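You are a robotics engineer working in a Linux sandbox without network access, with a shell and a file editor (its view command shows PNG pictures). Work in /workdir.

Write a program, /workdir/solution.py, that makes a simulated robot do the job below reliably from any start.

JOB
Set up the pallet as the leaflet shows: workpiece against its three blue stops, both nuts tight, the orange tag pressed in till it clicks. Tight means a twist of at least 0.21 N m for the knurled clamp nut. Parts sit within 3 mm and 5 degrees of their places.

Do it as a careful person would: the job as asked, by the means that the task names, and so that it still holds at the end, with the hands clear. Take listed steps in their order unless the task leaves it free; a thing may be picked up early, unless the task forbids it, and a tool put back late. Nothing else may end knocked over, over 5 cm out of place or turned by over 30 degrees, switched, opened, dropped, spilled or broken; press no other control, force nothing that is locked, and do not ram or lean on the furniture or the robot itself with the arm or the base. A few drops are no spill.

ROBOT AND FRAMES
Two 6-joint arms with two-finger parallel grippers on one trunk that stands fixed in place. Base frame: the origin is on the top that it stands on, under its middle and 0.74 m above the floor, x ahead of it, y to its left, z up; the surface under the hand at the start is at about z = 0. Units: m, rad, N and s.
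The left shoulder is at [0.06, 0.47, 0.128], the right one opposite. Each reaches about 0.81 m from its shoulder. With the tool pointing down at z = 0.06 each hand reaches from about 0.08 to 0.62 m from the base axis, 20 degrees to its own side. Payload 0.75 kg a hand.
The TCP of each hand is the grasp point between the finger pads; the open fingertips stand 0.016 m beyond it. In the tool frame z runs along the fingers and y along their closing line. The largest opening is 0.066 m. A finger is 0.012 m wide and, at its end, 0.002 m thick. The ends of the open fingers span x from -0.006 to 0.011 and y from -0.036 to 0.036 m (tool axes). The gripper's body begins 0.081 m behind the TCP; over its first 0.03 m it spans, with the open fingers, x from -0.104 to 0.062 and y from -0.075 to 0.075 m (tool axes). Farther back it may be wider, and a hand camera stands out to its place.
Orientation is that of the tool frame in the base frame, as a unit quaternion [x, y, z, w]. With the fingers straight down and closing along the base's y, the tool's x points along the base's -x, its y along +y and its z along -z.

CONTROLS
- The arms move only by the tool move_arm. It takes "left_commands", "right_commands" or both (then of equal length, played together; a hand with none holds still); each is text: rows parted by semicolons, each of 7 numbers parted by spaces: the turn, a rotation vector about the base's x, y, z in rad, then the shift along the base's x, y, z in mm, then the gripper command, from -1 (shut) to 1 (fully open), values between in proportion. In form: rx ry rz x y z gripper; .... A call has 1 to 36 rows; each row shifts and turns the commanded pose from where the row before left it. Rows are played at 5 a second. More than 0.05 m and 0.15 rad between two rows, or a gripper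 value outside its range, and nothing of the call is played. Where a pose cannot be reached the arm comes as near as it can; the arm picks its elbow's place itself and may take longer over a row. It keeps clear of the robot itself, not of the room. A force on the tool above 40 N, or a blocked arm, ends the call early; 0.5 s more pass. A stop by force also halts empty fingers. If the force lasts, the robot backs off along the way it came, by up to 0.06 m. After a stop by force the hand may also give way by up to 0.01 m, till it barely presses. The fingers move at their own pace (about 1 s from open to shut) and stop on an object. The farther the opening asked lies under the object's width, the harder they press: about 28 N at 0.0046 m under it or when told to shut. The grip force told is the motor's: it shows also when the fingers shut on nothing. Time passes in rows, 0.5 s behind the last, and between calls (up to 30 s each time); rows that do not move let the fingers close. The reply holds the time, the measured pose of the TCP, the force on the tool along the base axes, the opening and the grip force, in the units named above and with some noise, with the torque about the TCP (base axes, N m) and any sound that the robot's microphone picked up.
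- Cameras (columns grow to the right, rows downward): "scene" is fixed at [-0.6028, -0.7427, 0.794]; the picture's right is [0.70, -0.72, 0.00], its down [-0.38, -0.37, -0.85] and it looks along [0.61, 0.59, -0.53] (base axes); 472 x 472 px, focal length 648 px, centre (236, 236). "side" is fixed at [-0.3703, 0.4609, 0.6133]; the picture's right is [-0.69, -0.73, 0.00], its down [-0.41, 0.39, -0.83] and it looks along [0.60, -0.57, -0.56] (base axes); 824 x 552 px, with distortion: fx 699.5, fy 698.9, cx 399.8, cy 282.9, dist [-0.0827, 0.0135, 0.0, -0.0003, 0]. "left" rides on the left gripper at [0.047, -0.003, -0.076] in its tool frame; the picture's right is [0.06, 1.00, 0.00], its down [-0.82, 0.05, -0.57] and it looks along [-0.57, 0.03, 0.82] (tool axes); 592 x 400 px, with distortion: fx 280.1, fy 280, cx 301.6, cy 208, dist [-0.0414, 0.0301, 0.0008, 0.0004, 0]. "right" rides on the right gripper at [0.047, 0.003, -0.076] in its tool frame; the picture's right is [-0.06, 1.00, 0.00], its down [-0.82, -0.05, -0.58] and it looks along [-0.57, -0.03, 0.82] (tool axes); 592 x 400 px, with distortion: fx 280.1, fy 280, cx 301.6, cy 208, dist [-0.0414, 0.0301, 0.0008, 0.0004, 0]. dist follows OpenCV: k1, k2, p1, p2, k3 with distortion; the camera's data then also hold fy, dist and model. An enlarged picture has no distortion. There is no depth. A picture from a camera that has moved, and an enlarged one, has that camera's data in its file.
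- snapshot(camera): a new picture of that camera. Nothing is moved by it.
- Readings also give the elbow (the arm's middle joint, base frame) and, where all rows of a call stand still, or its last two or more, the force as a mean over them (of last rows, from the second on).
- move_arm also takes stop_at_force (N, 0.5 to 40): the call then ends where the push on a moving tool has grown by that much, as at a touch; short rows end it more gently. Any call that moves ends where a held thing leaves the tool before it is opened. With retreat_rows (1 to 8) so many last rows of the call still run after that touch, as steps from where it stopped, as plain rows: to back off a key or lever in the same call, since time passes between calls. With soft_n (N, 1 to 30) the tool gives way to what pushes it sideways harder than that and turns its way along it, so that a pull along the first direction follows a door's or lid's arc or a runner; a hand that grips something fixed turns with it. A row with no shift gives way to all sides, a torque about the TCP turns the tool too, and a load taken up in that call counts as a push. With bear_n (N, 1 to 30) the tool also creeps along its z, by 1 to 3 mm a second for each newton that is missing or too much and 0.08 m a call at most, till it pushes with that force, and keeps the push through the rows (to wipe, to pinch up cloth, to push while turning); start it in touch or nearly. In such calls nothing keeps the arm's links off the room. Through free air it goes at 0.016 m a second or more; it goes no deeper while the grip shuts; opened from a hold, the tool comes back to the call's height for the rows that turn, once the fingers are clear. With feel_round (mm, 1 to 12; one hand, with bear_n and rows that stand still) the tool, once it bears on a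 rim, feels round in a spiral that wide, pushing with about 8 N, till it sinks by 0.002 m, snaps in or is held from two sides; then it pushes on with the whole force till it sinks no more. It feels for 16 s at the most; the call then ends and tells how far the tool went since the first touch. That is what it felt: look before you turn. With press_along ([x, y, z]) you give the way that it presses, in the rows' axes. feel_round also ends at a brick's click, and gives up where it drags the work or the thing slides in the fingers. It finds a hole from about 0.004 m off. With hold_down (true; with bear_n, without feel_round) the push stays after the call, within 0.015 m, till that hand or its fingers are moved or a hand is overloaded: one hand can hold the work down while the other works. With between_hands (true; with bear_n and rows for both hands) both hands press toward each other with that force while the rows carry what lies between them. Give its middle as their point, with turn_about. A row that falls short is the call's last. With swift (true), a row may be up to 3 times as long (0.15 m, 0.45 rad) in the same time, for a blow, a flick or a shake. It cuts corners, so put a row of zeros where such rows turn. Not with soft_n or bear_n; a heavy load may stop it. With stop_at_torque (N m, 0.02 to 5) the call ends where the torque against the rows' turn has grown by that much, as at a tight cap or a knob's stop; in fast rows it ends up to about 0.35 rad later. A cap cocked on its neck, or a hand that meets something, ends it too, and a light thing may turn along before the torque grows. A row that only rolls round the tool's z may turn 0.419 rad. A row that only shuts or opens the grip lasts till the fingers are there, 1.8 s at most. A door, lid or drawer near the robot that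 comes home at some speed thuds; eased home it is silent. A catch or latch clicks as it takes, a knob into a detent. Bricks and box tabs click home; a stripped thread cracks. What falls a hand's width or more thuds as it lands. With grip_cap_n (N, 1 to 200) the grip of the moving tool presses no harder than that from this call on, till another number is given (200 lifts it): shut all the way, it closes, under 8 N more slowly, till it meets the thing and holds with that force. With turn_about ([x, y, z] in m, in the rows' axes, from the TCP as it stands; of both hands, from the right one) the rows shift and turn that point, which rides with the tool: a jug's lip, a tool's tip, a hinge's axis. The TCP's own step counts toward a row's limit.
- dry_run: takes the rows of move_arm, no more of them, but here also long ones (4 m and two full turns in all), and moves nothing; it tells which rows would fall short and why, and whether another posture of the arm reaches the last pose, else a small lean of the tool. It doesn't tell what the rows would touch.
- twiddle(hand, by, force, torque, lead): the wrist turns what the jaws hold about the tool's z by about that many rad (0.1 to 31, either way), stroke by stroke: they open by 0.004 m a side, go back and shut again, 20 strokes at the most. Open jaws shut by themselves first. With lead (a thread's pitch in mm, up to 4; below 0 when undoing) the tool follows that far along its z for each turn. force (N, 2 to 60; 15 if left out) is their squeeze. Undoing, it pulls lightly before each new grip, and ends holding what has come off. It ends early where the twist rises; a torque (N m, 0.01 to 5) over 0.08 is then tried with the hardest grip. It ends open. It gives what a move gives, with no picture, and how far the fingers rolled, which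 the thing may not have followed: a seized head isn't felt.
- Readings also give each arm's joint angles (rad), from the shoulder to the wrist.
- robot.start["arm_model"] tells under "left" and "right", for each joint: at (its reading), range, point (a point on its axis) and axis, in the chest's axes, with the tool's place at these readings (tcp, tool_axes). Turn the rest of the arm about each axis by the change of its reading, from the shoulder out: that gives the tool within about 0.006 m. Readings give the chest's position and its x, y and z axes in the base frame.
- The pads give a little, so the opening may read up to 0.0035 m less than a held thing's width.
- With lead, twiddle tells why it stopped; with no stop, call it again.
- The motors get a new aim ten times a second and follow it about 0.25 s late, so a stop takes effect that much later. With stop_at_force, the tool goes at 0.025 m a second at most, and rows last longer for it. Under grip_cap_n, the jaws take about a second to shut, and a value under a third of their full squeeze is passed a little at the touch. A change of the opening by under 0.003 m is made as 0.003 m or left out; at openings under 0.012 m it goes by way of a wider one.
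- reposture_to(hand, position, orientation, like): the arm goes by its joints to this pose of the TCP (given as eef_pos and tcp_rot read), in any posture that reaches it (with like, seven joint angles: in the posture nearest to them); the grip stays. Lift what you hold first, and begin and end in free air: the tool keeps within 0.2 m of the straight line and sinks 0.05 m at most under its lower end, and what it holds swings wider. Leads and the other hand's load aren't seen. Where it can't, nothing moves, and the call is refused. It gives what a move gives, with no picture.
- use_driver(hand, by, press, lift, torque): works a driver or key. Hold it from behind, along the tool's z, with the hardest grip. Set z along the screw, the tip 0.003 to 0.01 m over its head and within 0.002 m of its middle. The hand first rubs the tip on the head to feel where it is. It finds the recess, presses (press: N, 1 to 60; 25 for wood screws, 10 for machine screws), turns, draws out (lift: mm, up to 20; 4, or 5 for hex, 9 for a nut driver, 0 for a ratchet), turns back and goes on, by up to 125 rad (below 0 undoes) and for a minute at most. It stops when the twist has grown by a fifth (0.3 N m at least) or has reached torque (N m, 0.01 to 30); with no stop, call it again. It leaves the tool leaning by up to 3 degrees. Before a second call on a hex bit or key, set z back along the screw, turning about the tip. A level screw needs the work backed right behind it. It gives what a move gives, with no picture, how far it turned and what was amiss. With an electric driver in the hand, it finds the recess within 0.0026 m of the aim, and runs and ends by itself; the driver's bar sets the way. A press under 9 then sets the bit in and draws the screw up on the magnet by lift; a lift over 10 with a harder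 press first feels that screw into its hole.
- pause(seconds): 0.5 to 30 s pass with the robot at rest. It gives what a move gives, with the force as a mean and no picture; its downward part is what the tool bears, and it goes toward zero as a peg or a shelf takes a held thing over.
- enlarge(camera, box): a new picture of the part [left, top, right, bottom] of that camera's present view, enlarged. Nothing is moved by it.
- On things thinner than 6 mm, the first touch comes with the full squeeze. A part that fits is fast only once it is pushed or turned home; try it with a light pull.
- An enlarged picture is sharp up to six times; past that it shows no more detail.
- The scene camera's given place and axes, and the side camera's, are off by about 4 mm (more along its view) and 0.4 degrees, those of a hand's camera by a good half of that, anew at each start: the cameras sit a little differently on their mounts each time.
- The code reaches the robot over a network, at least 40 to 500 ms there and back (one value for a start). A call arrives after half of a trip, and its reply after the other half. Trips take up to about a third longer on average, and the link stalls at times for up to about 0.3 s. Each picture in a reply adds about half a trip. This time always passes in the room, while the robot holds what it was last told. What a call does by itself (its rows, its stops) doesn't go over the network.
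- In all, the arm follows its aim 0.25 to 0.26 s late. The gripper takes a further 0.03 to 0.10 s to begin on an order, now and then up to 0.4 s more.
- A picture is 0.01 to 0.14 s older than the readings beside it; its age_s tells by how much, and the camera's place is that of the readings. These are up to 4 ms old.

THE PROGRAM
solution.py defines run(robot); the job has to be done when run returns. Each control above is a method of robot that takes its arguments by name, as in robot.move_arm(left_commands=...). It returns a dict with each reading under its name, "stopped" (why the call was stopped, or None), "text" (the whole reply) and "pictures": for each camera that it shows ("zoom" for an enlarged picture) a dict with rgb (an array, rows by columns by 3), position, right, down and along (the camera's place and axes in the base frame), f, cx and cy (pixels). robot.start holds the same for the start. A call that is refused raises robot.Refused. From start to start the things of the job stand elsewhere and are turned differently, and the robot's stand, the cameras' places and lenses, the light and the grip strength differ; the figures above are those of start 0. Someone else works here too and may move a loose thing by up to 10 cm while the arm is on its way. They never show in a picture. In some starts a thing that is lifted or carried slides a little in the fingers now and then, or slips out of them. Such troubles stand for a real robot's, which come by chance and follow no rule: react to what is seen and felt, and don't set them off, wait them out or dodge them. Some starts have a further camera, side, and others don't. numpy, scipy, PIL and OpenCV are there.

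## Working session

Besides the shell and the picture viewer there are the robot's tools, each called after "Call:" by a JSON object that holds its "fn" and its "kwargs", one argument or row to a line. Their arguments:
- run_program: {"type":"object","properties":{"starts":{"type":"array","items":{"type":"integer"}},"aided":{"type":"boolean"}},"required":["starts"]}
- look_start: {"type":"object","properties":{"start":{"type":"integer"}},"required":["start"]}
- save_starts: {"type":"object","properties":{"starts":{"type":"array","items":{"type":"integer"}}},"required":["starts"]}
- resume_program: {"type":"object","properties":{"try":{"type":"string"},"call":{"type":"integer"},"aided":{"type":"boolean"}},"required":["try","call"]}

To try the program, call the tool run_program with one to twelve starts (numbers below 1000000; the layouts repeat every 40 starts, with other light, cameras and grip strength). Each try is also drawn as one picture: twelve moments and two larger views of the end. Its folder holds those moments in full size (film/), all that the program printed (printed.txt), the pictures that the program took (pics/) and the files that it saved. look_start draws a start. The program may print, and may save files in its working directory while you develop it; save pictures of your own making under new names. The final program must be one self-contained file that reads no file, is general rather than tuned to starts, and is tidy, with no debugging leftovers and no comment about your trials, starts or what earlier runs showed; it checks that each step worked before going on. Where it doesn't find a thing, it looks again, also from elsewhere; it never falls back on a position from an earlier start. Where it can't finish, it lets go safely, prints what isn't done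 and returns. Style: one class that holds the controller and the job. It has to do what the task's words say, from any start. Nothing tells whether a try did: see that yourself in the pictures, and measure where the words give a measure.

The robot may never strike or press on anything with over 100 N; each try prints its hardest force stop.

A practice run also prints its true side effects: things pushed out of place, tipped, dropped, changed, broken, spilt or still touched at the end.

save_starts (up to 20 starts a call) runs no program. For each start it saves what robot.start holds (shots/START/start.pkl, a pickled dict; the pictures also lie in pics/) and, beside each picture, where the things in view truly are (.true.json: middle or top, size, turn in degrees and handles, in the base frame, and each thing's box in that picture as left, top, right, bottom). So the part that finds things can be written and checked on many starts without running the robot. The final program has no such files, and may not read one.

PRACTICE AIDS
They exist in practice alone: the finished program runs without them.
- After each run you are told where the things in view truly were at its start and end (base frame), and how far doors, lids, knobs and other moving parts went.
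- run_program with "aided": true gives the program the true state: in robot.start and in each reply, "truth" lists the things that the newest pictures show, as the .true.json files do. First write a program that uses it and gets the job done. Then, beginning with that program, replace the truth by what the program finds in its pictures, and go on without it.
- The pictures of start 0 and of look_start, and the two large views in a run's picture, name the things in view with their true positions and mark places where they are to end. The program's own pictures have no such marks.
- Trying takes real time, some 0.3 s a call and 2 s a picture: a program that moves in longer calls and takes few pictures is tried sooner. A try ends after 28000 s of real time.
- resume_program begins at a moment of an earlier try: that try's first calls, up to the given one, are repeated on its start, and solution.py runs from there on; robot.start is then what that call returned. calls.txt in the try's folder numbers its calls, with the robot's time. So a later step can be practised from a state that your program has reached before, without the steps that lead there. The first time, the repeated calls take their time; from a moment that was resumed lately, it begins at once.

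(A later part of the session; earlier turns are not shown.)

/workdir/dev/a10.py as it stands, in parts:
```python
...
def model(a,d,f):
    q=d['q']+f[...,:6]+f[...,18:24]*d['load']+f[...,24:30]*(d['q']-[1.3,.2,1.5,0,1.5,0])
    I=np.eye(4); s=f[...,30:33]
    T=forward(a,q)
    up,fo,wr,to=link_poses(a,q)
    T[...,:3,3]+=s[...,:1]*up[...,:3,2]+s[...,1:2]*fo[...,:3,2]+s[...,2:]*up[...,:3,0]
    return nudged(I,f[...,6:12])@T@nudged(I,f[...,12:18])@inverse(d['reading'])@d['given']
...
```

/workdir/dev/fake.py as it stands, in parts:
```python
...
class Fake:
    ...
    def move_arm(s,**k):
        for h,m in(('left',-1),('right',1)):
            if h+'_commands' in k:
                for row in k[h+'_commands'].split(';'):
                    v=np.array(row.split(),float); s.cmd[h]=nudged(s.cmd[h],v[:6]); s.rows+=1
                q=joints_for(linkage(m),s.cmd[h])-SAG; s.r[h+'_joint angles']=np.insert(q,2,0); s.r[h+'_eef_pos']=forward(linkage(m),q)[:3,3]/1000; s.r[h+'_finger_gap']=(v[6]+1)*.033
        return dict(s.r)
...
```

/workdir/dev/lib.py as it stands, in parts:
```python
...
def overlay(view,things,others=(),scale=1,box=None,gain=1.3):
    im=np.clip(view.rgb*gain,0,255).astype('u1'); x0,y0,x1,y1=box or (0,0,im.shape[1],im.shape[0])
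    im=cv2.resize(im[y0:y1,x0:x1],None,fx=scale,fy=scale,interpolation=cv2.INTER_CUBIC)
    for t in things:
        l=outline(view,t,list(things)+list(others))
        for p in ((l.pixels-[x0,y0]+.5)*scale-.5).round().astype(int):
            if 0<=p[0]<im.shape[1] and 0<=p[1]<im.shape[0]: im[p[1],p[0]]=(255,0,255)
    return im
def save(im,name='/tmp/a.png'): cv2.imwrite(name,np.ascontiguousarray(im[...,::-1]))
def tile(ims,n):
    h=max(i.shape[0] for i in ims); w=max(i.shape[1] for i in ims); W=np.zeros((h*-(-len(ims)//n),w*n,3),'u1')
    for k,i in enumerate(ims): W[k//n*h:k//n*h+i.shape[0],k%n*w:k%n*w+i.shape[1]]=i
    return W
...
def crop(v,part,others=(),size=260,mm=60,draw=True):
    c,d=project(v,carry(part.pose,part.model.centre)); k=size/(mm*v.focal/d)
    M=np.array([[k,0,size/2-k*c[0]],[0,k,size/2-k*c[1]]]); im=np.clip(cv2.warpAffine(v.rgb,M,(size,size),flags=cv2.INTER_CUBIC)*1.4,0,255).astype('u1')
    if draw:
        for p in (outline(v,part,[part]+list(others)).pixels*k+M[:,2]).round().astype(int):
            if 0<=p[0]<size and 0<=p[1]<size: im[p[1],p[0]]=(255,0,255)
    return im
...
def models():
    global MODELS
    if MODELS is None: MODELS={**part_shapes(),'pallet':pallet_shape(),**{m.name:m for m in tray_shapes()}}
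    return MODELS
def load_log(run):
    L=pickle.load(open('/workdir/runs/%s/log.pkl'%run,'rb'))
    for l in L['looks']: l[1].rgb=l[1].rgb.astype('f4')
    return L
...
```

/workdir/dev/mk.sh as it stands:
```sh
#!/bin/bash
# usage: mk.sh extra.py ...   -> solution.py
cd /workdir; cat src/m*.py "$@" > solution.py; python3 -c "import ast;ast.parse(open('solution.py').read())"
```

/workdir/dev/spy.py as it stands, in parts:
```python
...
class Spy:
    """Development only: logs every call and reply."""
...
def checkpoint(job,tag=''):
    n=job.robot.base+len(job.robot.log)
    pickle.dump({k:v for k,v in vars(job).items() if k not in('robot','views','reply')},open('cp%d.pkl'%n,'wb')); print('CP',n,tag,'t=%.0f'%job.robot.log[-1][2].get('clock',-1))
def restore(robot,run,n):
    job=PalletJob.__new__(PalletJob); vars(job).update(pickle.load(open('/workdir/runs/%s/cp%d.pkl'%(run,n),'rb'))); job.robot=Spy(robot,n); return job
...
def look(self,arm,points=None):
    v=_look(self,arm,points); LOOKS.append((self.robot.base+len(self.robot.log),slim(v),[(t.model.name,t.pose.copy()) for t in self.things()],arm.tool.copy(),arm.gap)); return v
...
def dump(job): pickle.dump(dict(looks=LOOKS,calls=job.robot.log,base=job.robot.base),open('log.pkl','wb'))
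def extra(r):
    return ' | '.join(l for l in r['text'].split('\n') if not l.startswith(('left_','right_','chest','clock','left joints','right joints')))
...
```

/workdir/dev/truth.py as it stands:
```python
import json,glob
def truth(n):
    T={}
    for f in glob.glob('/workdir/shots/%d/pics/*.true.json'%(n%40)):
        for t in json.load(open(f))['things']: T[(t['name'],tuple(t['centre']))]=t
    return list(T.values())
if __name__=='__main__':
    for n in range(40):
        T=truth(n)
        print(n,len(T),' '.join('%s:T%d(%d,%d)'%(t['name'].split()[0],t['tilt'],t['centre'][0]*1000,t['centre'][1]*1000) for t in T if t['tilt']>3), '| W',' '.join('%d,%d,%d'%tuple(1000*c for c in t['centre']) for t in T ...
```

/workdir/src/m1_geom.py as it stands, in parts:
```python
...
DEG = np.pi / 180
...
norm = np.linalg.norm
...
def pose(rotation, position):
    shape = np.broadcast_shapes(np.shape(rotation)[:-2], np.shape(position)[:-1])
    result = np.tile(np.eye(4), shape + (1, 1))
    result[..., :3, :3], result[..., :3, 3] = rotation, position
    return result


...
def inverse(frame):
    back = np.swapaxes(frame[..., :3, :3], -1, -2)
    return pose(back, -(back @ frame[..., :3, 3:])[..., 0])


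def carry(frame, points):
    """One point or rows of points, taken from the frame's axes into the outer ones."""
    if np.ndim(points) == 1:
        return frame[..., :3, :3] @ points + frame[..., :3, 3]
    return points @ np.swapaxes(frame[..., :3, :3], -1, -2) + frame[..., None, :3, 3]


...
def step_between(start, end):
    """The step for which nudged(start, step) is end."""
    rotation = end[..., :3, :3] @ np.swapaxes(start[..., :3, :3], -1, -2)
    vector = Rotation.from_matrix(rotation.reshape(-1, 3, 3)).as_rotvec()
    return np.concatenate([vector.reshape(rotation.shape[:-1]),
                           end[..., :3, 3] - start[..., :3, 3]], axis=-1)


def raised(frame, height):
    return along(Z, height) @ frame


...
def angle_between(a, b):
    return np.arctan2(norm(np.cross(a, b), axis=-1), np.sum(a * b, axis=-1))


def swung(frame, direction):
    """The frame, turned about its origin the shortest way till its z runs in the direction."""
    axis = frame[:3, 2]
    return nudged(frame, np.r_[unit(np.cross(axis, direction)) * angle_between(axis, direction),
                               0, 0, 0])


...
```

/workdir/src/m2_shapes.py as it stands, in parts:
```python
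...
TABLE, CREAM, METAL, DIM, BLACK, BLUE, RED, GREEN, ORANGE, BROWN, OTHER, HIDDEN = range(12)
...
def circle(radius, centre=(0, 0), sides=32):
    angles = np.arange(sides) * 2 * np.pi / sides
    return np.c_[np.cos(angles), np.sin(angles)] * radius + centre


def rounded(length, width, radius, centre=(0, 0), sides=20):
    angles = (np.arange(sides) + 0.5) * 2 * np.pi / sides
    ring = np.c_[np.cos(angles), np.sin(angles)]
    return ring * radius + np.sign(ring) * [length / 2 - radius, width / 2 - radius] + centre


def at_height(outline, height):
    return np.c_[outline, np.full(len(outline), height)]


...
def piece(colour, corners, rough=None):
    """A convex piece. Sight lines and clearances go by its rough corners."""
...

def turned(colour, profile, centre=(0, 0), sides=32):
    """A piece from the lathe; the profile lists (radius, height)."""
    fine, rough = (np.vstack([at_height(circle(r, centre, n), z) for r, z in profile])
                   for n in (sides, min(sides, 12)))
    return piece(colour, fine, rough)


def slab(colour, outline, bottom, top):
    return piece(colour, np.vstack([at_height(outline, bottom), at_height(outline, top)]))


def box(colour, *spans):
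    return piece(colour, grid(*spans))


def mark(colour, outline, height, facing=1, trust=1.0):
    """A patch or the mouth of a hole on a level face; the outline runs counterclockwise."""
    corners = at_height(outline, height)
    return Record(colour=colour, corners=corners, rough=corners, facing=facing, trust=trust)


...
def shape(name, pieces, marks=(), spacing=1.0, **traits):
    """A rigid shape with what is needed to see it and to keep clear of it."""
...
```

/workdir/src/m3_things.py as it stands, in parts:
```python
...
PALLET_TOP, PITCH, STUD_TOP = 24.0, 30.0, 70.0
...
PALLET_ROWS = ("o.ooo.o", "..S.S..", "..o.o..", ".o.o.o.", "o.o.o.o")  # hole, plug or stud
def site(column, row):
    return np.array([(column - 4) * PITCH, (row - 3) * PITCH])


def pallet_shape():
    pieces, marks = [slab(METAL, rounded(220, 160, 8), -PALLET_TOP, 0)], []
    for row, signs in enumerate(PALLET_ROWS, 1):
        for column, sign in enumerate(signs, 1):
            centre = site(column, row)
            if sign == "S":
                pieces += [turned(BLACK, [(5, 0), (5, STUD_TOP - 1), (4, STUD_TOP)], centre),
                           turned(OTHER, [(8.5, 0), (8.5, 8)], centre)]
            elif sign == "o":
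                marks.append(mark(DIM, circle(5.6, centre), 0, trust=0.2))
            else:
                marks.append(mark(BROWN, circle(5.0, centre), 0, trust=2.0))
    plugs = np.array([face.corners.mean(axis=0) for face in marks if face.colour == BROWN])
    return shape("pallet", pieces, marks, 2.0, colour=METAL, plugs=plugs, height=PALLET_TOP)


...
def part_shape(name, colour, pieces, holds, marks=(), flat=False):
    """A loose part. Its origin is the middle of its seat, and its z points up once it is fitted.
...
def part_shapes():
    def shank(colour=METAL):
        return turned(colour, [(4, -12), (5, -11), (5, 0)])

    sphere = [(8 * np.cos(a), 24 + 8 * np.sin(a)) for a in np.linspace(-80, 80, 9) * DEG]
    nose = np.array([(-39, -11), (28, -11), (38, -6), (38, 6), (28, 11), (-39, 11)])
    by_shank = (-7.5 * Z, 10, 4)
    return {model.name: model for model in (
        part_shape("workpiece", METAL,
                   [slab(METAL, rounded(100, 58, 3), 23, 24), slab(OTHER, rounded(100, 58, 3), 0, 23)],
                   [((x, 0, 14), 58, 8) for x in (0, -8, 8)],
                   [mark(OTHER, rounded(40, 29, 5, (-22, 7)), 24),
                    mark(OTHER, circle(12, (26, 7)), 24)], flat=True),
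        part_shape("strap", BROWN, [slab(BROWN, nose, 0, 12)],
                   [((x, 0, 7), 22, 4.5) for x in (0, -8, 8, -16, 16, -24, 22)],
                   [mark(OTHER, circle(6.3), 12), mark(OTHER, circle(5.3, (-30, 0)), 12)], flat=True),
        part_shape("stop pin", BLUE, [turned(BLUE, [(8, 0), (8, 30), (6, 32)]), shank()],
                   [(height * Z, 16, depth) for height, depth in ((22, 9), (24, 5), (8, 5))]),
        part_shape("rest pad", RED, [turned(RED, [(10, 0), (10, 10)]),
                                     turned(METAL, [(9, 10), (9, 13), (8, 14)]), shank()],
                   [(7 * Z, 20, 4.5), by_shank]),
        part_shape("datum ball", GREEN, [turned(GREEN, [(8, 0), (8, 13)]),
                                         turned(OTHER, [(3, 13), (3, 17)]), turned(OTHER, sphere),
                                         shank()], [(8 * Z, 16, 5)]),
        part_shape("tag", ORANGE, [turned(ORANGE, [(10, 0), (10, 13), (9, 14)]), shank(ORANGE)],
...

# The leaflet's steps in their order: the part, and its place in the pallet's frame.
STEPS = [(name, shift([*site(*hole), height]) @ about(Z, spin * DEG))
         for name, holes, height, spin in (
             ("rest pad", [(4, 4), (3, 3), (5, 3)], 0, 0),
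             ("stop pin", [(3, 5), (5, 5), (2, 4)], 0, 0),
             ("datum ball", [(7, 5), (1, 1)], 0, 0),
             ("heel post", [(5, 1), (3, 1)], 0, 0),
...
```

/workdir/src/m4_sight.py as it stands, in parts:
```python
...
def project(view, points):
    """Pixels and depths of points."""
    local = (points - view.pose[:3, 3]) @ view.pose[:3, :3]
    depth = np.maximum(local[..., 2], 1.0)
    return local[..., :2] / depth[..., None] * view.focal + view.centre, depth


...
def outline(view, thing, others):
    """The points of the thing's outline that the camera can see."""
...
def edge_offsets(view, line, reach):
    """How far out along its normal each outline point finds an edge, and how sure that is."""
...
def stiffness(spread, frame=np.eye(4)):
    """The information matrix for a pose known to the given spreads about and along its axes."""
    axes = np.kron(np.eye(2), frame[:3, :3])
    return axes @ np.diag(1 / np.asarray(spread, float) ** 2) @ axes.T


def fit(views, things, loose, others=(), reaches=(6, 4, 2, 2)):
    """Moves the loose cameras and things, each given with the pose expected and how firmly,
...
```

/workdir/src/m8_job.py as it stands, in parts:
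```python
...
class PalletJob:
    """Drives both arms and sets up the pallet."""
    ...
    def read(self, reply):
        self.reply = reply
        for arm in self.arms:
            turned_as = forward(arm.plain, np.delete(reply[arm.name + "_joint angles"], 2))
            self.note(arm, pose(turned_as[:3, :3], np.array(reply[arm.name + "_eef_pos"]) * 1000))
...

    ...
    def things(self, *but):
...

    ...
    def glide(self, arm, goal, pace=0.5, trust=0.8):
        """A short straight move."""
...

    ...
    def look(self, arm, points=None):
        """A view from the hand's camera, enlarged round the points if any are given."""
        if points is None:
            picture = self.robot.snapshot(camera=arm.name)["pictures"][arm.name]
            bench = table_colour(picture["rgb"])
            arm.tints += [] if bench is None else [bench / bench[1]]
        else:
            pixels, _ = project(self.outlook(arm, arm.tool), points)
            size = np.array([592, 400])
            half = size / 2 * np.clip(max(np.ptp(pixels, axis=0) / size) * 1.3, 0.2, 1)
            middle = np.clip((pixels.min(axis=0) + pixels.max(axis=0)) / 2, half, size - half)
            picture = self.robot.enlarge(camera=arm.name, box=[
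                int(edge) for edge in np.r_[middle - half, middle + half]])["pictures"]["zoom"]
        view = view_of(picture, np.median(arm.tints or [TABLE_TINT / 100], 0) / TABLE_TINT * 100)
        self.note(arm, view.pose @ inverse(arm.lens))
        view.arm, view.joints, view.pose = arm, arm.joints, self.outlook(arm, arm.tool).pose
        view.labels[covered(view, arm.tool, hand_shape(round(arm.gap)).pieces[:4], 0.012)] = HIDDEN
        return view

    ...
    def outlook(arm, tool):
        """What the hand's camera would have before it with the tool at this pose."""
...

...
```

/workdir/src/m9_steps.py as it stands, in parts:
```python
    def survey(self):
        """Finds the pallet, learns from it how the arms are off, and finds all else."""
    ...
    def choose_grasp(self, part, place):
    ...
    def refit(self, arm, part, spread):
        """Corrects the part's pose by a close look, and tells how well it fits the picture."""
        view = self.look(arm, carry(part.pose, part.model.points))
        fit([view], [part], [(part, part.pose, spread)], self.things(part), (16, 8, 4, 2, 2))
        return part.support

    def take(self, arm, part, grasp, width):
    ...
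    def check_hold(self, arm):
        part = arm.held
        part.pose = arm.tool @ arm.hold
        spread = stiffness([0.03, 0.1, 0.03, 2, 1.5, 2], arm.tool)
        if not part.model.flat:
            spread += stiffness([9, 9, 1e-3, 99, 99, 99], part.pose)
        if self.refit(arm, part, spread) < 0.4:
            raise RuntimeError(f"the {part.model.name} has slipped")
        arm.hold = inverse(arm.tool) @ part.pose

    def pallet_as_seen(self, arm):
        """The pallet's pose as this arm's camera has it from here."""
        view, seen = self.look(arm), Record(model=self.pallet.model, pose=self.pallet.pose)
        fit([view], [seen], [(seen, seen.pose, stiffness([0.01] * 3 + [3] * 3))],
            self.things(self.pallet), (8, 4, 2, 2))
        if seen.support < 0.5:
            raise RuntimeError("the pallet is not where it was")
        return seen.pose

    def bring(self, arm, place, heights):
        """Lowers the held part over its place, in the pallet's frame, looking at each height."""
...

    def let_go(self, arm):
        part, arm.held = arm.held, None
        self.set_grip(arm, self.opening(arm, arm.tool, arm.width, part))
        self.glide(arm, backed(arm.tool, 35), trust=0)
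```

View /tmp/a.png

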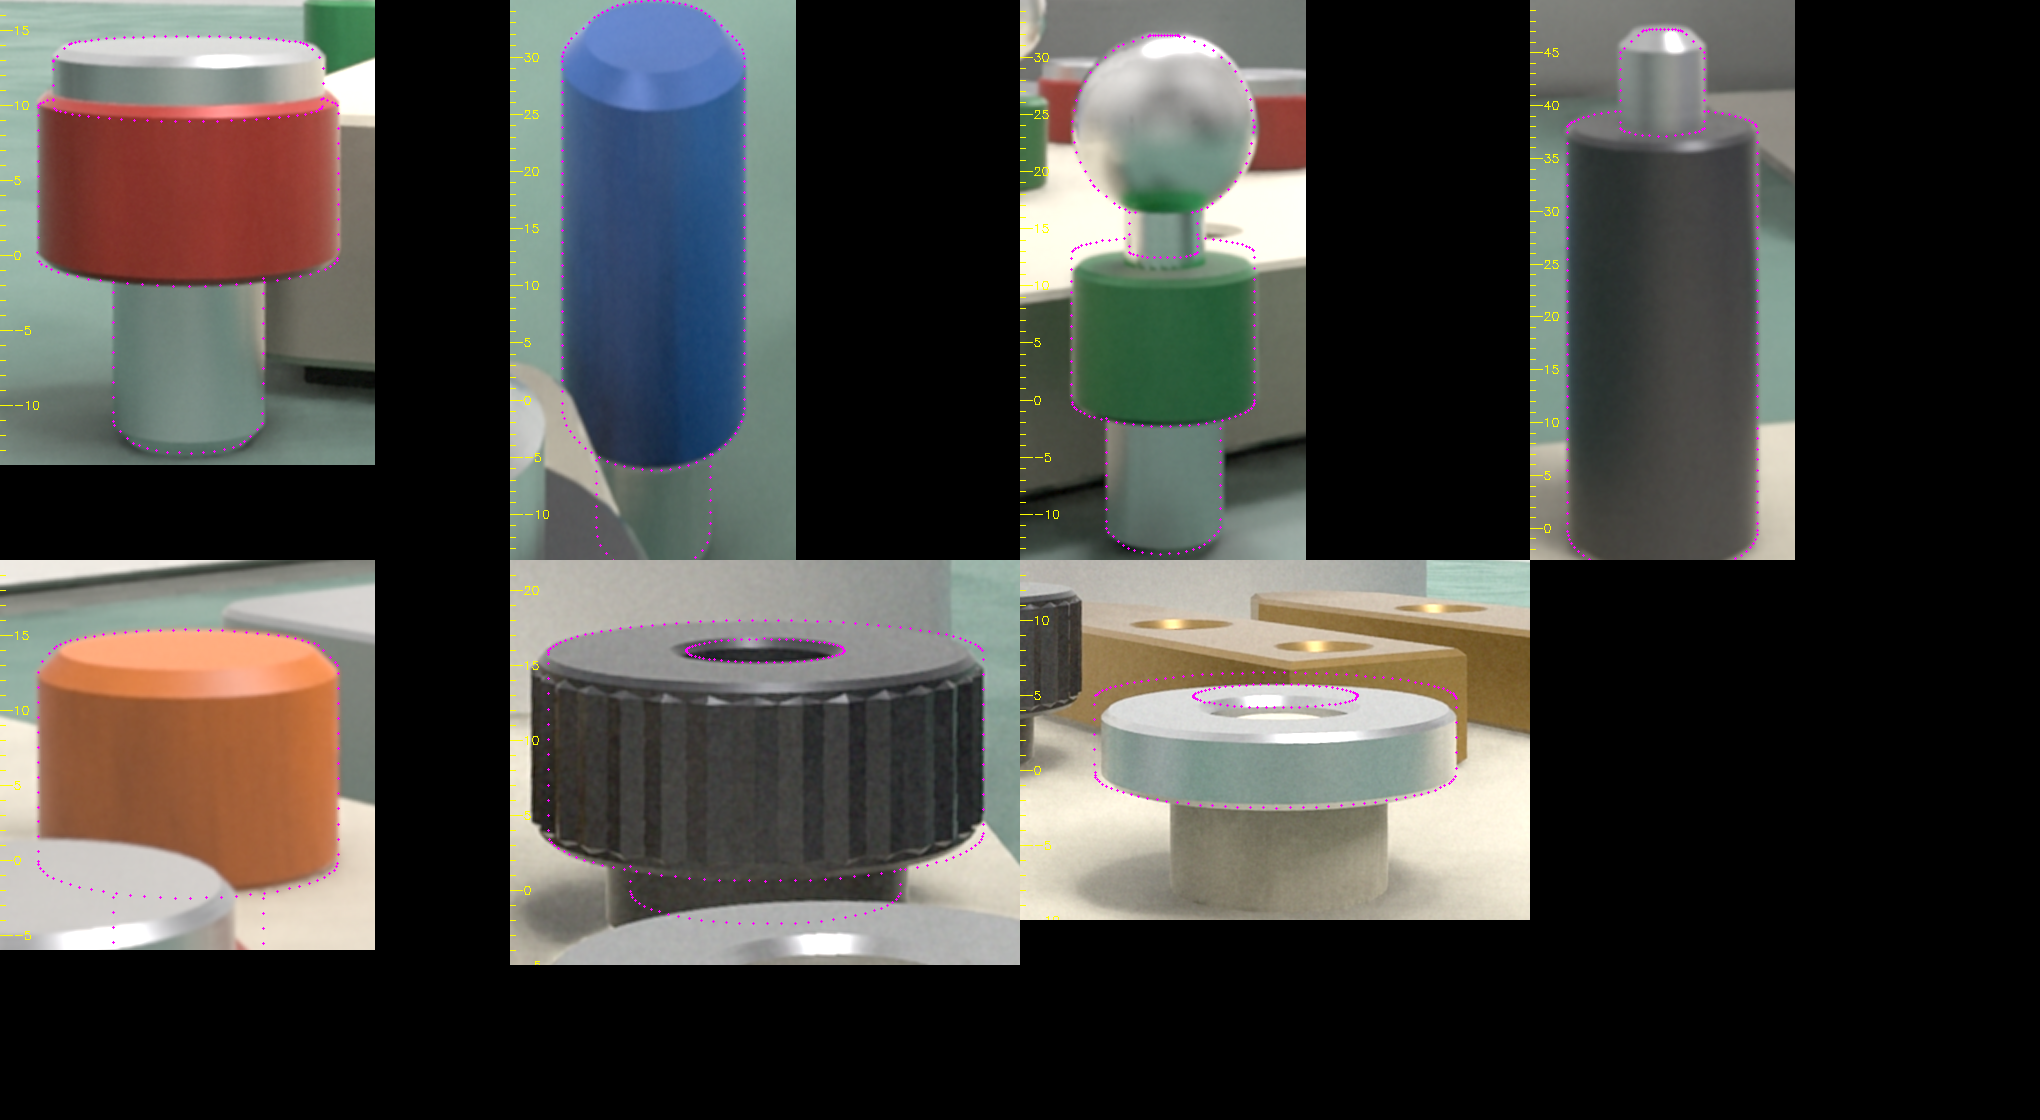

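```bash
cd /workdir; python3 - <<'E'
p='src/m2_shapes.py'; s=open(p).read()
s=s.replace('''def slab(colour''','''def disc(colour, radius, bottom, top, lower=0.0, upper=0.0):
    """A cylinder whose lower and upper rims are chamfered by so much."""
    return turned(colour, [(radius - lower, bottom), (radius, bottom + lower),
                           (radius, top - upper), (radius - upper, top)])


def slab(colour''',1)
s=s.replace('''    fine, rough = (np.vstack([at_height(circle(r, centre, n), z) for r, z in profile])
                   for n in (sides, min(sides, 12)))
    return piece(colour, fine, rough)''','''    fine, rough = (np.vstack([at_height(circle(r, centre, n), z) for r, z in set(profile)])
                   for n in (sides, min(sides, 12)))
    return piece(colour, fine, rough)''')
open(p,'w').write(s)
p='src/m3_things.py'; s=open(p).read()
a=s.index('        part_shape("stop pin"'); b=s.index('# The leaflet')
s=s[:a]+'''        part_shape("stop pin", BLUE, [disc(BLUE, 8, 0, 32, 0.4, 2), shank()],
                   [(height * Z, 16, depth) for height, depth in ((22, 9), (24, 5), (8, 5))]),
        part_shape("rest pad", RED,
                   [disc(RED, 10, 0, 11, 0.4, 0.8), disc(METAL, 9, 11, 14, 0, 0.6), shank()],
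                   [(7 * Z, 20, 4.5), by_shank]),
        part_shape("datum ball", GREEN, [disc(GREEN, 8, 0, 12, 0.4, 0.6), disc(OTHER, 3.5, 12, 17),
                                         turned(OTHER, sphere), shank()], [(7.5 * Z, 16, 5)]),
        part_shape("tag", ORANGE, [disc(ORANGE, 10, 0, 14, 0.4, 1.5), shank(ORANGE)],
                   [(8 * Z, 20, 4.5), by_shank]),
        part_shape("heel post", BLACK,
                   [disc(BLACK, 9, 0, 38, 0.4, 0.6), disc(METAL, 4, 38, 47, 0, 1.5), shank()],
                   [(height * Z, 18, depth) for height, depth in ((28, 9), (29, 5), (9, 5))]),
        part_shape("nut", BLACK, [disc(BLACK, 14.9, 6, 18, 0.8, 1), disc(BLACK, 10, 0, 6)],
                   [(12 * Z, 30, 6)], [mark(OTHER, circle(6), 18, trust=0.3)]),
        part_shape("washer", METAL, [disc(METAL, 12, 0, 5, 0.5, 0.5)],
                   [(3 * Z, 24, 1.5), (2.5 * Z, 24, 5)], [mark(OTHER, circle(5.6), 5, trust=0.3)]))}


'''+s[b:]
s=s.replace('return turned(colour, [(4, -12), (5, -11), (5, 0)])','return disc(colour, 5, -12, 0, 0.8)')
open(p,'w').write(s)
E
rm -f /tmp/a.png; python3 - <<'E'
exec(open('/workdir/dev/lib.py').read())
print({t['name']:t['size'] for t in truth(10)})
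P=pickle.load(open('/workdir/runs/016_start10/prof.pkl','rb')); ims=[]
for name,v,p in P[-2:]:
    v.rgb=v.rgb.astype('f4'); part=Record(model=models()[name],pose=p)
    fit([v],[part],[(part,p,stiffness([1e-3,1e-3,.02,1.5,1.5,1.5],p))],[],(12,6,3,2)); ims.append(overlay(v,[part],scale=1.6,box=(40,110,560,290)))
save(tile(ims,1))
E
```

```text
{'grid pallet': [0.22, 0.16, 0.094], 'rest pad': [0.02, 0.02, 0.026], 'stop pin': [0.016, 0.016, 0.044], 'heel post': [0.018, 0.018, 0.059], 'datum ball': [0.016, 0.016, 0.044], 'aluminium workpiece': [0.1, 0.058, 0.024], 'strap clamp': [0.022, 0.078, 0.012], 'thick washer': [0.024, 0.024, 0.005]}
```

View /tmp/a.png

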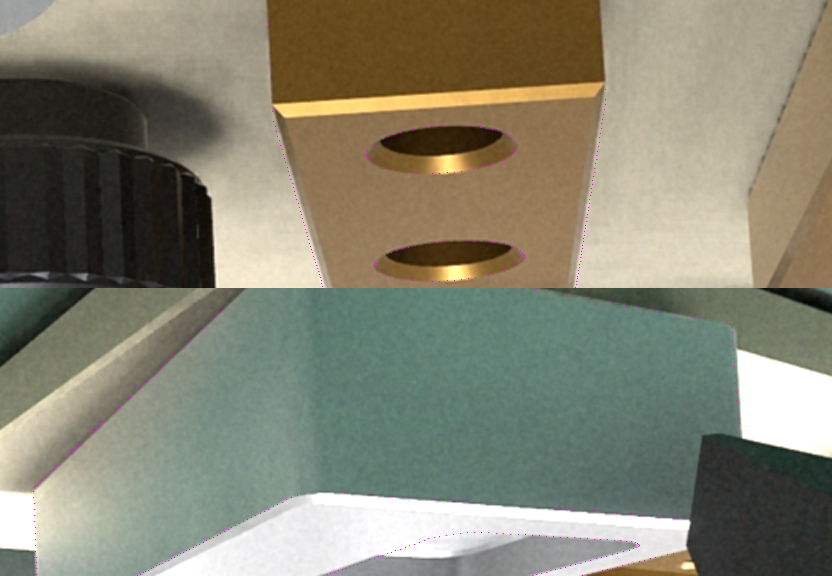

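```bash
cd /workdir; python3 - <<'E'
p='src/m2_shapes.py'; s=open(p).read()
a=s.index('def slab('); b=s.index('def box(')
s=s[:a]+'''def slab(colour, outline, bottom, top, lower=0.0, upper=0.0):
    """A prism whose lower and upper rims are chamfered by about so much."""
    inward = (outline.mean(axis=0) - outline) / (np.ptp(outline, axis=0) / 2)
    layers = {(lower, bottom), (0.0, bottom + lower), (0.0, top - upper), (upper, top)}
    return piece(colour, np.vstack([at_height(outline + inward * by, z) for by, z in layers]),
                 np.vstack([at_height(outline, bottom), at_height(outline, top)]))


'''+s[b:]
s=s.replace('''def turned(colour, profile, centre=(0, 0), sides=32):
    """A piece from the lathe; the profile lists (radius, height)."""
    fine, rough = (np.vstack([at_height(circle(r, centre, n), z) for r, z in set(profile)])
                   for n in (sides, min(sides, 12)))''','''def turned(colour, profile, centre=(0, 0)):
    """A piece from the lathe; the profile lists (radius, height)."""
    fine, rough = (np.vstack([at_height(circle(r, centre, sides), z) for r, z in set(profile)])
                   for sides in (32, 12))''')
open(p,'w').write(s)
p='src/m3_things.py'; s=open(p).read()
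s=s.replace('nose = np.array([(-39, -11), (28, -11), (38, -6), (38, 6), (28, 11), (-39, 11)])','nose = np.array([(-40, -11), (28, -11), (38, -6), (38, 6), (28, 11), (-40, 11)])\n    block = rounded(100, 58, 3)')
s=s.replace('[slab(METAL, rounded(100, 58, 3), 23, 24), slab(OTHER, rounded(100, 58, 3), 0, 23)]','[slab(METAL, block, 23, 24, 0, 1), slab(OTHER, block, 0, 23, 1)]')
s=s.replace('slab(BROWN, nose, 0, 12)','slab(BROWN, nose, 0, 12, 0.8, 0.8)')
open(p,'w').write(s)
E
cat > dev/t2.py <<'E'
def run(robot):
    job=restore(robot,'015_start10',71); arm=job.arms[0]; job.read(robot.pause(seconds=.5))
    def st(tag): print(tag,job.reply['clock'],arm.reading[:3,3].round(1),job.reply['left_ft_force'],extra(job.reply))
    try:
        st('a')
        job.read(job.robot.move_arm(left_commands=';'.join(['0 0 0 0 0 0 -1']*5),bear_n=8,feel_round=5,press_along=[0,0,-1])); st('b')
        job.read(job.robot.move_arm(left_commands=';'.join(['0 0 0 0 0 0 -1']*2))); st('c')
        job.look(arm,carry(arm.held.pose,arm.held.model.points))
        job.read(job.robot.move_arm(left_commands=';'.join(['0 0 0 0 0 0 0']*1))); st('d')
        job.read(job.robot.move_arm(left_commands=';'.join(['0 0 0 0 0 10 0']*3))); st('e')
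    finally: dump(job)
E
dev/mk.sh dev/spy.py dev/t2.py
python3 - <<'E'
exec(open('/workdir/dev/lib.py').read())
for run in ('015_start10','015_start0'):
  for n,v,T,tool,gap in load_log(run)['looks'][24:]:
    if v.focal<300: continue
    c=[(norm(project(v,carry(p,models()[nm].centre))[0]-[296,200]),nm,p) for nm,p in T if nm in('rest pad','stop pin')]
    _,nm,p=min(c,key=lambda c:c[0]); p=swung(p,Z); part=Record(model=models()[nm],pose=p)
    fit([v],[part],[(part,p,stiffness([.2,.2,1e-3,3,3,3],p))],[],(16,8,4,2,2))
    a=tool[:3,:3].T@np.cross(Z,part.pose[:3,2])/DEG
    print(n,'g%.0f'%gap,a[:2].round(1),'%.2f'%part.support,end=' | ')
E
```

```text
53 g28 [-0.6  3.6] 0.71 | 55 g28 [-0.  -0.5] 0.87 | 62 g19 [0.3 5.1] 0.82 | 64 g19 [-0.1 -1.3] 0.78 | 75 g36 [0.6 5.9] 0.07 | 78 g29 [-0.2  3.3] 0.80 | 80 g29 [0.1 4.3] 0.76 | 84 g19 [-0.1  5.6] 0.87 | 86 g19 [-0.3 -1.4] 0.83 | 97 g35 [1.1 2.4] 0.52 | 100 g35 [-0.2 -3.4] 0.89 | 102 g35 [0.2 0. ] 0.86 | 106 g18 [-0.3  2.9] 0.65 | 108 g18 [-0.3 -1.2] 0.69 | 119 g34 [-0.1  2.6] 0.72 | 122 g32 [ 0.1 -0.3] 0.99 | 124 g32 [ 0.1 -0.4] 0.94 | 128 g15 [ 0.5 -1.6] 0.90 | 130 g15 [1.3 0.2] 0.74 | 141 g32 [-0.1  0.1] 0.78 | 53 g29 [-1.2 -3. ] 0.72 | 55 g29 [0.8 4.1] 0.69 | 59 g18 [2.8 2.3] 0.70 | 61 g18 [0.6 4.3] 0.84 | 72 g36 [0.8 8.6] 0.06 | 75 g36 [0.1 3.3] 0.81 | 77 g36 [0.3 4.2] 0.77 | 81 g18 [1.3 5.4] 0.93 | 83 g18 [-2.2  1.5] 0.86 | 
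```

Call:
{"fn": "resume_program", "kwargs": {
  "try": "015_start10",
  "call": 71
}}

```text
start 10: the program ran to its end; ended at 132 s after 6 calls; force stops 0; side effects: none; picture: runs/017_start10/film.png
truly, at the start (base frame, m): grid pallet middle [0.145, -0.04, 0.047], turned -90.0 degrees; rest pad middle [0.071, 0.241, 0.013], turned -107.0 degrees; rest pad middle [0.106, 0.175, 0.022], turned -90.0 degrees; rest pad middle [0.106, 0.129, 0.022], turned -90.0 degrees; stop pin middle [0.277, 0.244, 0.022], turned 45.0 degrees; stop pin middle [0.198, 0.175, 0.031], turned -90.0 degrees; stop pin middle [0.198, 0.129, 0.031], turned -90.0 degrees; heel post middle [0.244, 0.221, 0.038], turned -90.0 degrees; heel post middle [0.244, 0.175, 0.038], turned -90.0 degrees; datum ball middle [0.177, 0.253, 0.022], turned 138.0 degrees; datum ball middle [0.152, 0.175, 0.031], turned -90.0 degrees; aluminium workpiece middle [0.211, -0.298, 0.025], turned 101.0 degrees; strap clamp middle [0.108, -0.255, 0.019], turned -87.0 degrees; thick washer middle [0.038, -0.227, 0.023], turned -87.0 degrees; strap clamp middle [0.11, -0.295, 0.019], turned -87.0 degrees; thick washer middle [0.043, -0.331, 0.023], turned -87.0 degrees
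truly, at the end (base frame, m): grid pallet middle [0.145, -0.04, 0.047], turned -90.0 degrees; rest pad middle [0.071, 0.241, 0.013], turned -107.0 degrees; rest pad middle [0.106, 0.175, 0.022], turned -90.0 degrees; rest pad middle [0.175, -0.04, 0.026], turned -82.0 degrees; stop pin middle [0.277, 0.244, 0.022], turned 45.0 degrees; stop pin middle [0.198, 0.175, 0.031], turned -90.0 degrees; stop pin middle [0.198, 0.129, 0.031], turned -90.0 degrees; heel post middle [0.244, 0.221, 0.038], turned -90.0 degrees; heel post middle [0.244, 0.175, 0.038], turned -90.0 degrees; datum ball middle [0.177, 0.253, 0.022], turned 138.0 degrees; datum ball middle [0.152, 0.175, 0.031], turned -90.0 degrees; aluminium workpiece middle [0.211, -0.298, 0.025], turned 101.0 degrees; strap clamp middle [0.108, -0.255, 0.019], turned -87.0 degrees; thick washer middle [0.038, -0.227, 0.023], turned -87.0 degrees; strap clamp middle [0.11, -0.295, 0.019], turned -87.0 degrees; thick washer middle [0.043, -0.331, 0.023], turned -87.0 degrees
a 121.6 [171.7 -46.1  60.3] [0.0, -1.5, -0.6] 
b 128.8 [170.8 -43.3  50.7] [-0.5, 0.8, 1.5] the left tool went since the first touch: [-0.001, 0.0034, -0.0065] | stopped in row 5 (left hand): it sank and bears again, or is held from two sides; the commanded pose is now the measured one
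c 129.9 [170.8 -43.3  50.7] [0.4, -0.2, 1.4] 
d 131.2 [171.1 -44.3  51. ] [0.3, -1.0, 1.1] 
e 132.4 [170.2 -40.7  68.1] [-1.0, -0.1, -1.7]
```

```bash
cd /workdir; rm -f /tmp/a.png; python3 - <<'E'
exec(open('/workdir/dev/lib.py').read())
ims=[]
for n,v,T,tool,gap in load_log('015_start10')['looks'][24:]:
    if n not in (80,84,102): continue
    c=[(norm(project(v,carry(p,models()[nm].centre))[0]-[296,200]),nm,p) for nm,p in T if nm in('rest pad','stop pin')]
    _,nm,p=min(c,key=lambda c:c[0]); p=swung(p,Z); part=Record(model=models()[nm],pose=p)
    fit([v],[part],[(part,p,stiffness([1e-3,1e-3,1e-3,3,3,3],p))],[],(16,8,4,2,2)); print(n,part.support,part.pose[:3,3],angle_between(v.pose[:3,3]-part.pose[:3,3],Z)/DEG,v.focal)
    im=crop(v,part,size=500,mm=30,draw=False); c,d=project(v,carry(part.pose,part.model.centre)); k=500/(30*v.focal/d)
    l=outline(v,part,[part]); o,sure=edge_offsets(v,l,8)
    for q,nn,oo in zip(l.pixels,l.normals,o):
        a=(q-c)*k+250; b=(q+nn*oo-c)*k+250; cv2.line(im,tuple(a.round().astype(int).tolist()),tuple(b.round().astype(int).tolist()),(0,255,255),1); cv2.circle(im,tuple(a.round().astype(int).tolist()),1,(255,0,255),-1)
    ims.append(im)
save(tile(ims,3))
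E
```

```text
80 0.7438848862550829 [100.71 174.86  21.05] 21.540750122185766 919.8
84 0.9301197355679353 [100.47 175.11  56.6 ] 25.050580995570478 923.0
102 0.8597691290646887 [ 65.93 240.77  12.99] 11.98006146087258 919.8
```

View /tmp/a.png

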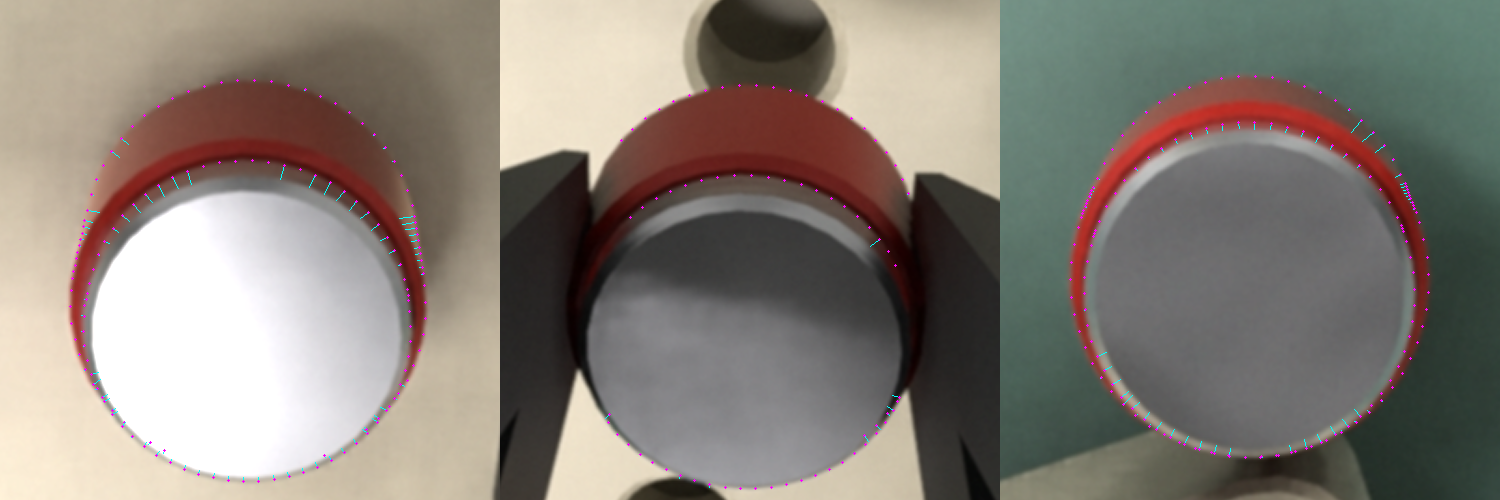

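```bash
cd /workdir; rm -f /tmp/a.png; python3 - <<'E'
exec(open('/workdir/dev/lib.py').read())
ims=[]
for run in ('015_start0','015_start10'):
  for n,v,T,tool,gap in load_log(run)['looks'][24:]:
    if v.focal>300: continue
    TT=[Record(model=models()[nm],pose=p) for nm,p in T if nm in models()]; pal=[t for t in TT if t.model.name=='pallet'][0]; p=pal.pose
    I=fit([v],[pal],[(pal,p,stiffness([.01]*3+[3]*3))],[t for t in TT if t is not pal],(8,4,2,2))
    print(n,'%.2f'%pal.support,(step_between(p,pal.pose)*[57,57,57,1,1,1]).round(1),end=' | ')
    if run=='015_start0' and n in(68,84): ims.append(overlay(v,[pal],TT,scale=1.3))
save(tile(ims,2))
E
```

```text
62 0.56 [ 0.1 -0.1 -0.1 -0.2  0.4  0.4] | 64 0.52 [-0.  -0.2  0.1 -0.5  0.5  0.4] | 66 0.55 [-0.2 -0.1 -0.1 -0.1  1.4  0.8] | 68 0.56 [ 0.  -0.2  0.  -0.5  0.4  0.3] | 73 0.60 [-0.2 -0.1  0.2 -0.   0.8  0.6] | 84 0.60 [ 0.3 -0.1 -0.   0.  -0.1  0.4] | 86 0.48 [-0.3 -0.3  0.2  0.   0.9  0.7] | 65 0.68 [ 0.3 -0.4  0.3 -0.6  0.1  0.6] | 67 0.64 [-0.4  0.4 -0.   0.4  0.3  0.2] | 69 0.64 [-0.5  0.4 -0.   0.2  0.3  0. ] | 71 0.62 [-0.5  0.3 -0.1  0.2  0.3  0. ] | 76 0.71 [ 0.2 -0.3  0.4 -0.3  0.1  0.6] | 87 0.66 [-0.2 -0.3 -0.1  0.4  0.1  0.2] | 89 0.64 [-0.  -0.  -0.2  0.1  0.   0.1] | 91 0.60 [-0.  -0.  -0.2  0.2 -0.1  0.2] | 93 0.61 [-0.1  0.4 -0.3 -0.1 -0.2  0.6] | 98 0.65 [-0.1 -0.2 -0.   0.5 -0.   0.2] | 109 0.65 [ 0.1 -0.1  0.2  0.2  0.2  0.1] | 111 0.60 [ 0.1 -0.2  0.2  0.3  0.4  0.2] | 113 0.58 [ 0.3 -0.2  0.1  0.4  0.3  0.3] | 115 0.56 [ 0.2 -0.3  0.1  0.2  0.4  0.1] | 120 0.66 [ 0.1 -0.2  0.2  0.3  0.3  0.1] | 131 0.65 [-0.1  0.3 -0.   0.1  0.5  0.4] | 133 0.59 [-0.   0.3 -0.1 -0.1  0.5  0.1] | 135 0.61 [-0.2  0.4  0.2  0.2  0.3  0.2] | 137 0.53 [-0.3  0.4  0.1  0.2  0.8  0.5] | 142 0.67 [ 0.   0.3 -0.   0.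   0.2  0.2] | 
```

View /tmp/a.png

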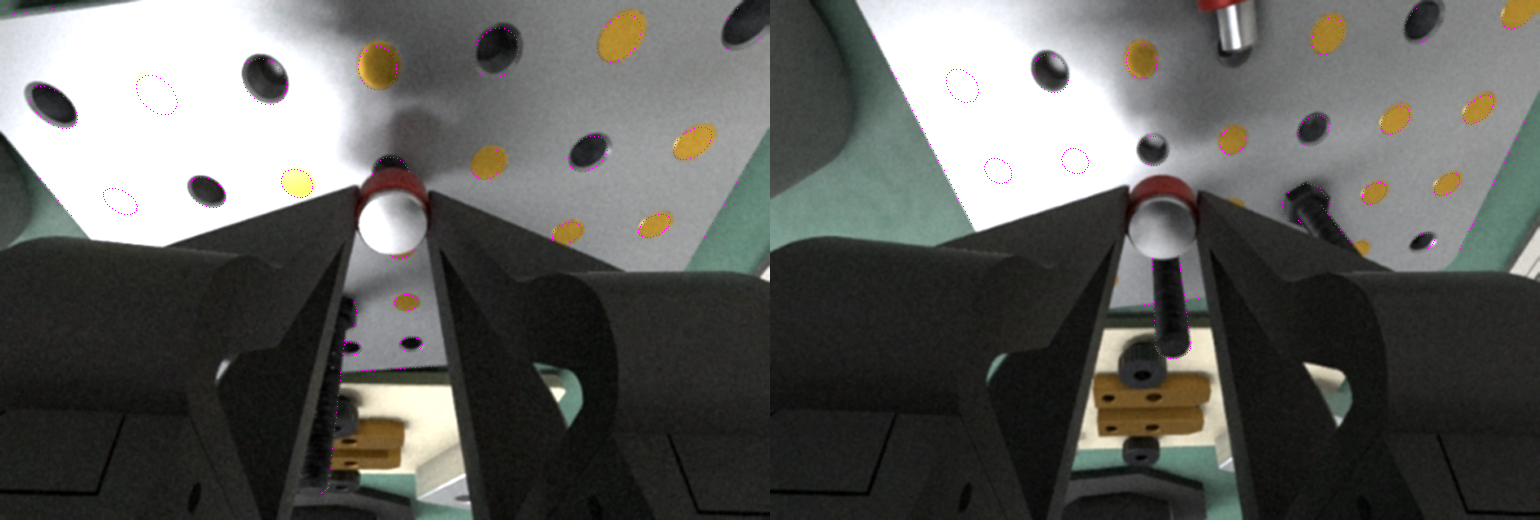

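```bash
cd /workdir; python3 - <<'E'
exec(open('/workdir/dev/lib.py').read())
LL=[l for run in ('015_start0','015_start10') for l in load_log(run)['looks'][24:] if l[1].focal<300]
def mk(ch,hole,plug,bottom):
    pieces, marks = [slab(METAL, rounded(220, 160, 8), bottom, 0,0,ch)], []
    for row, signs in enumerate(PALLET_ROWS, 1):
        for column, sign in enumerate(signs, 1):
            centre = site(column, row)
            if sign == "S": pieces += [turned(BLACK, [(5, 0), (5, STUD_TOP - 1), (4, STUD_TOP)], centre), turned(OTHER, [(8.5, 0), (8.5, 8)], centre)]
            elif sign == "o": marks.append(mark(DIM, circle(hole, centre), 0, trust=0.2))
            else: marks.append(mark(BROWN, circle(plug, centre), 0, trust=2.0))
    return shape("pallet", pieces, marks, 2.0, colour=METAL)
for a in [(0,5.6,5,-24),(1,5.6,5,-24),(1.5,5.6,5,-24),(1,5.6,5,-22),(1,5.6,5,-20),(1,6.2,5,-22),(1,5.6,5.2,-22),(1,5.6,4.8,-22)]:
    M=mk(*a); R=[]
    for n,v,T,tool,gap in LL:
        TT=[Record(model=models()[nm],pose=p) for nm,p in T if nm in models() and nm!='pallet']; p=[p for nm,p in T if nm=='pallet'][0]; pal=Record(model=M,pose=p)
        fit([v],[pal],[(pal,p,stiffness([.01]*3+[3]*3))],TT,(8,4,2,2)); R.append([pal.support,*step_between(p,pal.pose)[3:]])
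    print(a,np.mean(R,0),np.std(R,0))
E
```

```text
(0, 5.6, 5, -24) [0.61 0.05 0.34 0.32] [0.05 0.28 0.34 0.21]
(1, 5.6, 5, -24) [0.6  0.04 0.48 0.79] [0.05 0.26 0.48 0.41]
(1.5, 5.6, 5, -24) [0.6  0.1  0.52 0.65] [0.04 0.28 0.45 0.51]
(1, 5.6, 5, -22) [0.6  0.06 0.48 0.81] [0.05 0.28 0.47 0.39]
(1, 5.6, 5, -20) [0.6  0.07 0.48 0.81] [0.05 0.3  0.48 0.39]
(1, 6.2, 5, -22) [0.6  0.02 0.43 0.91] [0.05 0.24 0.49 0.41]
(1, 5.6, 5.2, -22) [0.72 0.01 0.48 0.88] [0.06 0.18 0.45 0.31]
(1, 5.6, 4.8, -22) [0.52 0.02 0.25 0.6 ] [0.05 0.42 0.38 0.4 ]
```

```bash
cd /workdir; cat > /tmp/e.py <<'E'
exec(open('/workdir/dev/lib.py').read())
LL=[l for run in ('015_start0','015_start10') for l in load_log(run)['looks'][24:] if l[1].focal<300]
# per-feature mean edge offsets in mm after the fit
M=models()['pallet']; acc={}
for n,v,T,tool,gap in LL:
    TT=[Record(model=models()[nm],pose=p) for nm,p in T if nm in models() and nm!='pallet']; p=[p for nm,p in T if nm=='pallet'][0]; pal=Record(model=M,pose=p)
    fit([v],[pal],[(pal,p,stiffness([.01]*3+[3]*3))],TT,(8,4,2,2))
    l=outline(v,pal,TT+[pal]); o,s=edge_offsets(v,l,3); q=carry(inverse(pal.pose),l.points); mm=o/norm(l.slopes,axis=1)
    for k,m in dict(plug=l.colours==BROWN,hole=l.colours==DIM,stud=l.colours==BLACK,top=(l.colours==METAL)&(q[:,2]>-2),bottom=(l.colours==METAL)&(q[:,2]<-20)).items(): acc.setdefault(k,[]).extend(mm[m&(s>.3)])
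for k,a in acc.items(): print(k,len(a),np.percentile(a,[10,25,50,75,90]) if a else '')
E
python3 /tmp/e.py
```

```text
plug 7004 [-0.04  0.09  0.31  0.62  0.85]
hole 4299 [-1.01 -0.54 -0.05  0.24  0.53]
stud 1605 [-0.28 -0.13 -0.05  0.02  0.17]
top 2081 [-0.52 -0.26 -0.06  0.04  0.13]
bottom 362 [-0.85 -0.06  0.    0.05  0.1 ]
```

```bash
cd /workdir; sed -i 's/circle(5.0, centre), 0, trust=2.0/circle(5.35, centre), 0, trust=2.0/' src/m3_things.py; python3 /tmp/e.py
python3 - <<'E'
p='/workdir/src/m8_job.py'; s=open(p).read()
s=s.replace('''            pixels, _ = project(self.outlook(arm, arm.tool), points)
            size = np.array([592, 400])
            half = size / 2 * np.clip(max(np.ptp(pixels, axis=0) / size) * 1.3, 0.2, 1)
''','''            pixels, depth = project(self.outlook(arm, arm.tool), points)
            size = np.array([592, 400])
            half = size / 2 * np.clip(max(*np.ptp(pixels, axis=0) / size * 1.3, 45 / depth.mean()),
                                      0.2, 1)
''')
open(p,'w').write(s)
p='/workdir/src/m9_steps.py'; s=open(p).read()
s=s.replace('''        fit([view], [part], [(part, part.pose, spread)], self.things(part), (16, 8, 4, 2, 2))
''','''        expected = part.pose
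        fit([view], [part], [(part, expected, spread + stiffness([1e-3] * 3 + [99] * 3))],
            self.things(part), (16, 8, 4))
        fit([view], [part], [(part, expected, spread)], self.things(part), (3, 2, 2))
''')
s=s.replace('if seen.support < 0.5:','if seen.support < 0.35:')
s=s.replace('stiffness([0.03, 0.1, 0.03, 2, 1.5, 2], arm.tool)','stiffness([0.01, 0.02, 0.01, 2, 1.5, 2], arm.tool)')
s=s.replace('''    def let_go(self''','''    def feel(self, arm, force, **options):
        """Bears straight down with the force."""
        self.read(self.robot.move_arm(**{arm.name + "_commands": ";".join(
            [f"0 0 0 0 0 0 {arm.grip / 33 - 1:.4f}"] * 5)}, bear_n=force, press_along=[0, 0, -1],
            **options))
        arm.command = arm.reading

    def sink(self, arm, height):
        """Goes straight down to the height, and tells how far above it the tool stays."""
        self.glide(arm, raised(arm.tool, height - arm.tool[2, 3]), pace=0.1, trust=0)
        return arm.tool[2, 3] - height

    def enter(self, arm, height):
        """Gets the held part into a hole, or onto a pin, whose rim it meets at this tool height."""
        short = self.sink(arm, height - 6)
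        print(" short", short.round(1), self.reply[arm.name + "_ft_force"])
        if short > 3:
            self.feel(arm, 8, feel_round=4)
            print(" felt", (arm.tool[2, 3] - height).round(1), extra(self.reply))

    def let_go(self''')
open(p,'w').write(s)
E
cat > dev/t1.py <<'E'
ENTRY={'workpiece':0,'strap':32,'washer':20,'nut':15}
def step(job,k):
    name,place=STEPS[k]
    part=[p for p in job.parts if p.model.name==name and not getattr(p,'done',0)][0]
    arm,g,w=job.choose_grasp(part,job.pallet.pose@place)
    job.take(arm,part,g,w); print(name,arm.name,'gap %.1f'%arm.gap,'hold err',step_between(inverse(g),arm.hold)*[57,57,57,1,1,1],'sup %.2f'%part.support)
    e=ENTRY.get(name,12)
    goal=job.bring(arm,place,np.array((33,16,8,3))+e)
    if name in('workpiece','nut','tag'): checkpoint(job,'above '+name); job.goal=goal; return arm,part,goal
    job.enter(arm,goal[2,3]+e); print(' down',job.sink(arm,goal[2,3]).round(1),job.reply[arm.name+'_ft_force'])
    job.let_go(arm); part.done=1; part.pose=job.pallet.pose@place
    s=job.refit(arm,part,stiffness([.01,.01,.03 if part.model.flat else 1e-3,3,3,3],part.pose)); print(' seated',(inverse(job.pallet_as_seen(arm)@place)@part.pose)[:3,3].round(1),'%.2f'%s); checkpoint(job,'done %d'%k)
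E
cat > dev/t2.py <<'E'
def run(robot):
    job=PalletJob(Spy(robot))
    try:
        job.survey(); checkpoint(job,'survey')
        for k in range(11): step(job,k)
    finally: dump(job)
E
dev/mk.sh dev/spy.py dev/t1.py dev/t2.py
```

```text
plug 7161 [-0.13 -0.02  0.08  0.2   0.33]
hole 4316 [-1.   -0.65  0.05  0.33  0.49]
stud 1608 [-0.25 -0.17 -0.07 -0.    0.09]
top 2074 [-0.47 -0.32 -0.17 -0.06  0.  ]
bottom 349 [-1.54 -0.06 -0.    0.04  0.07]
```

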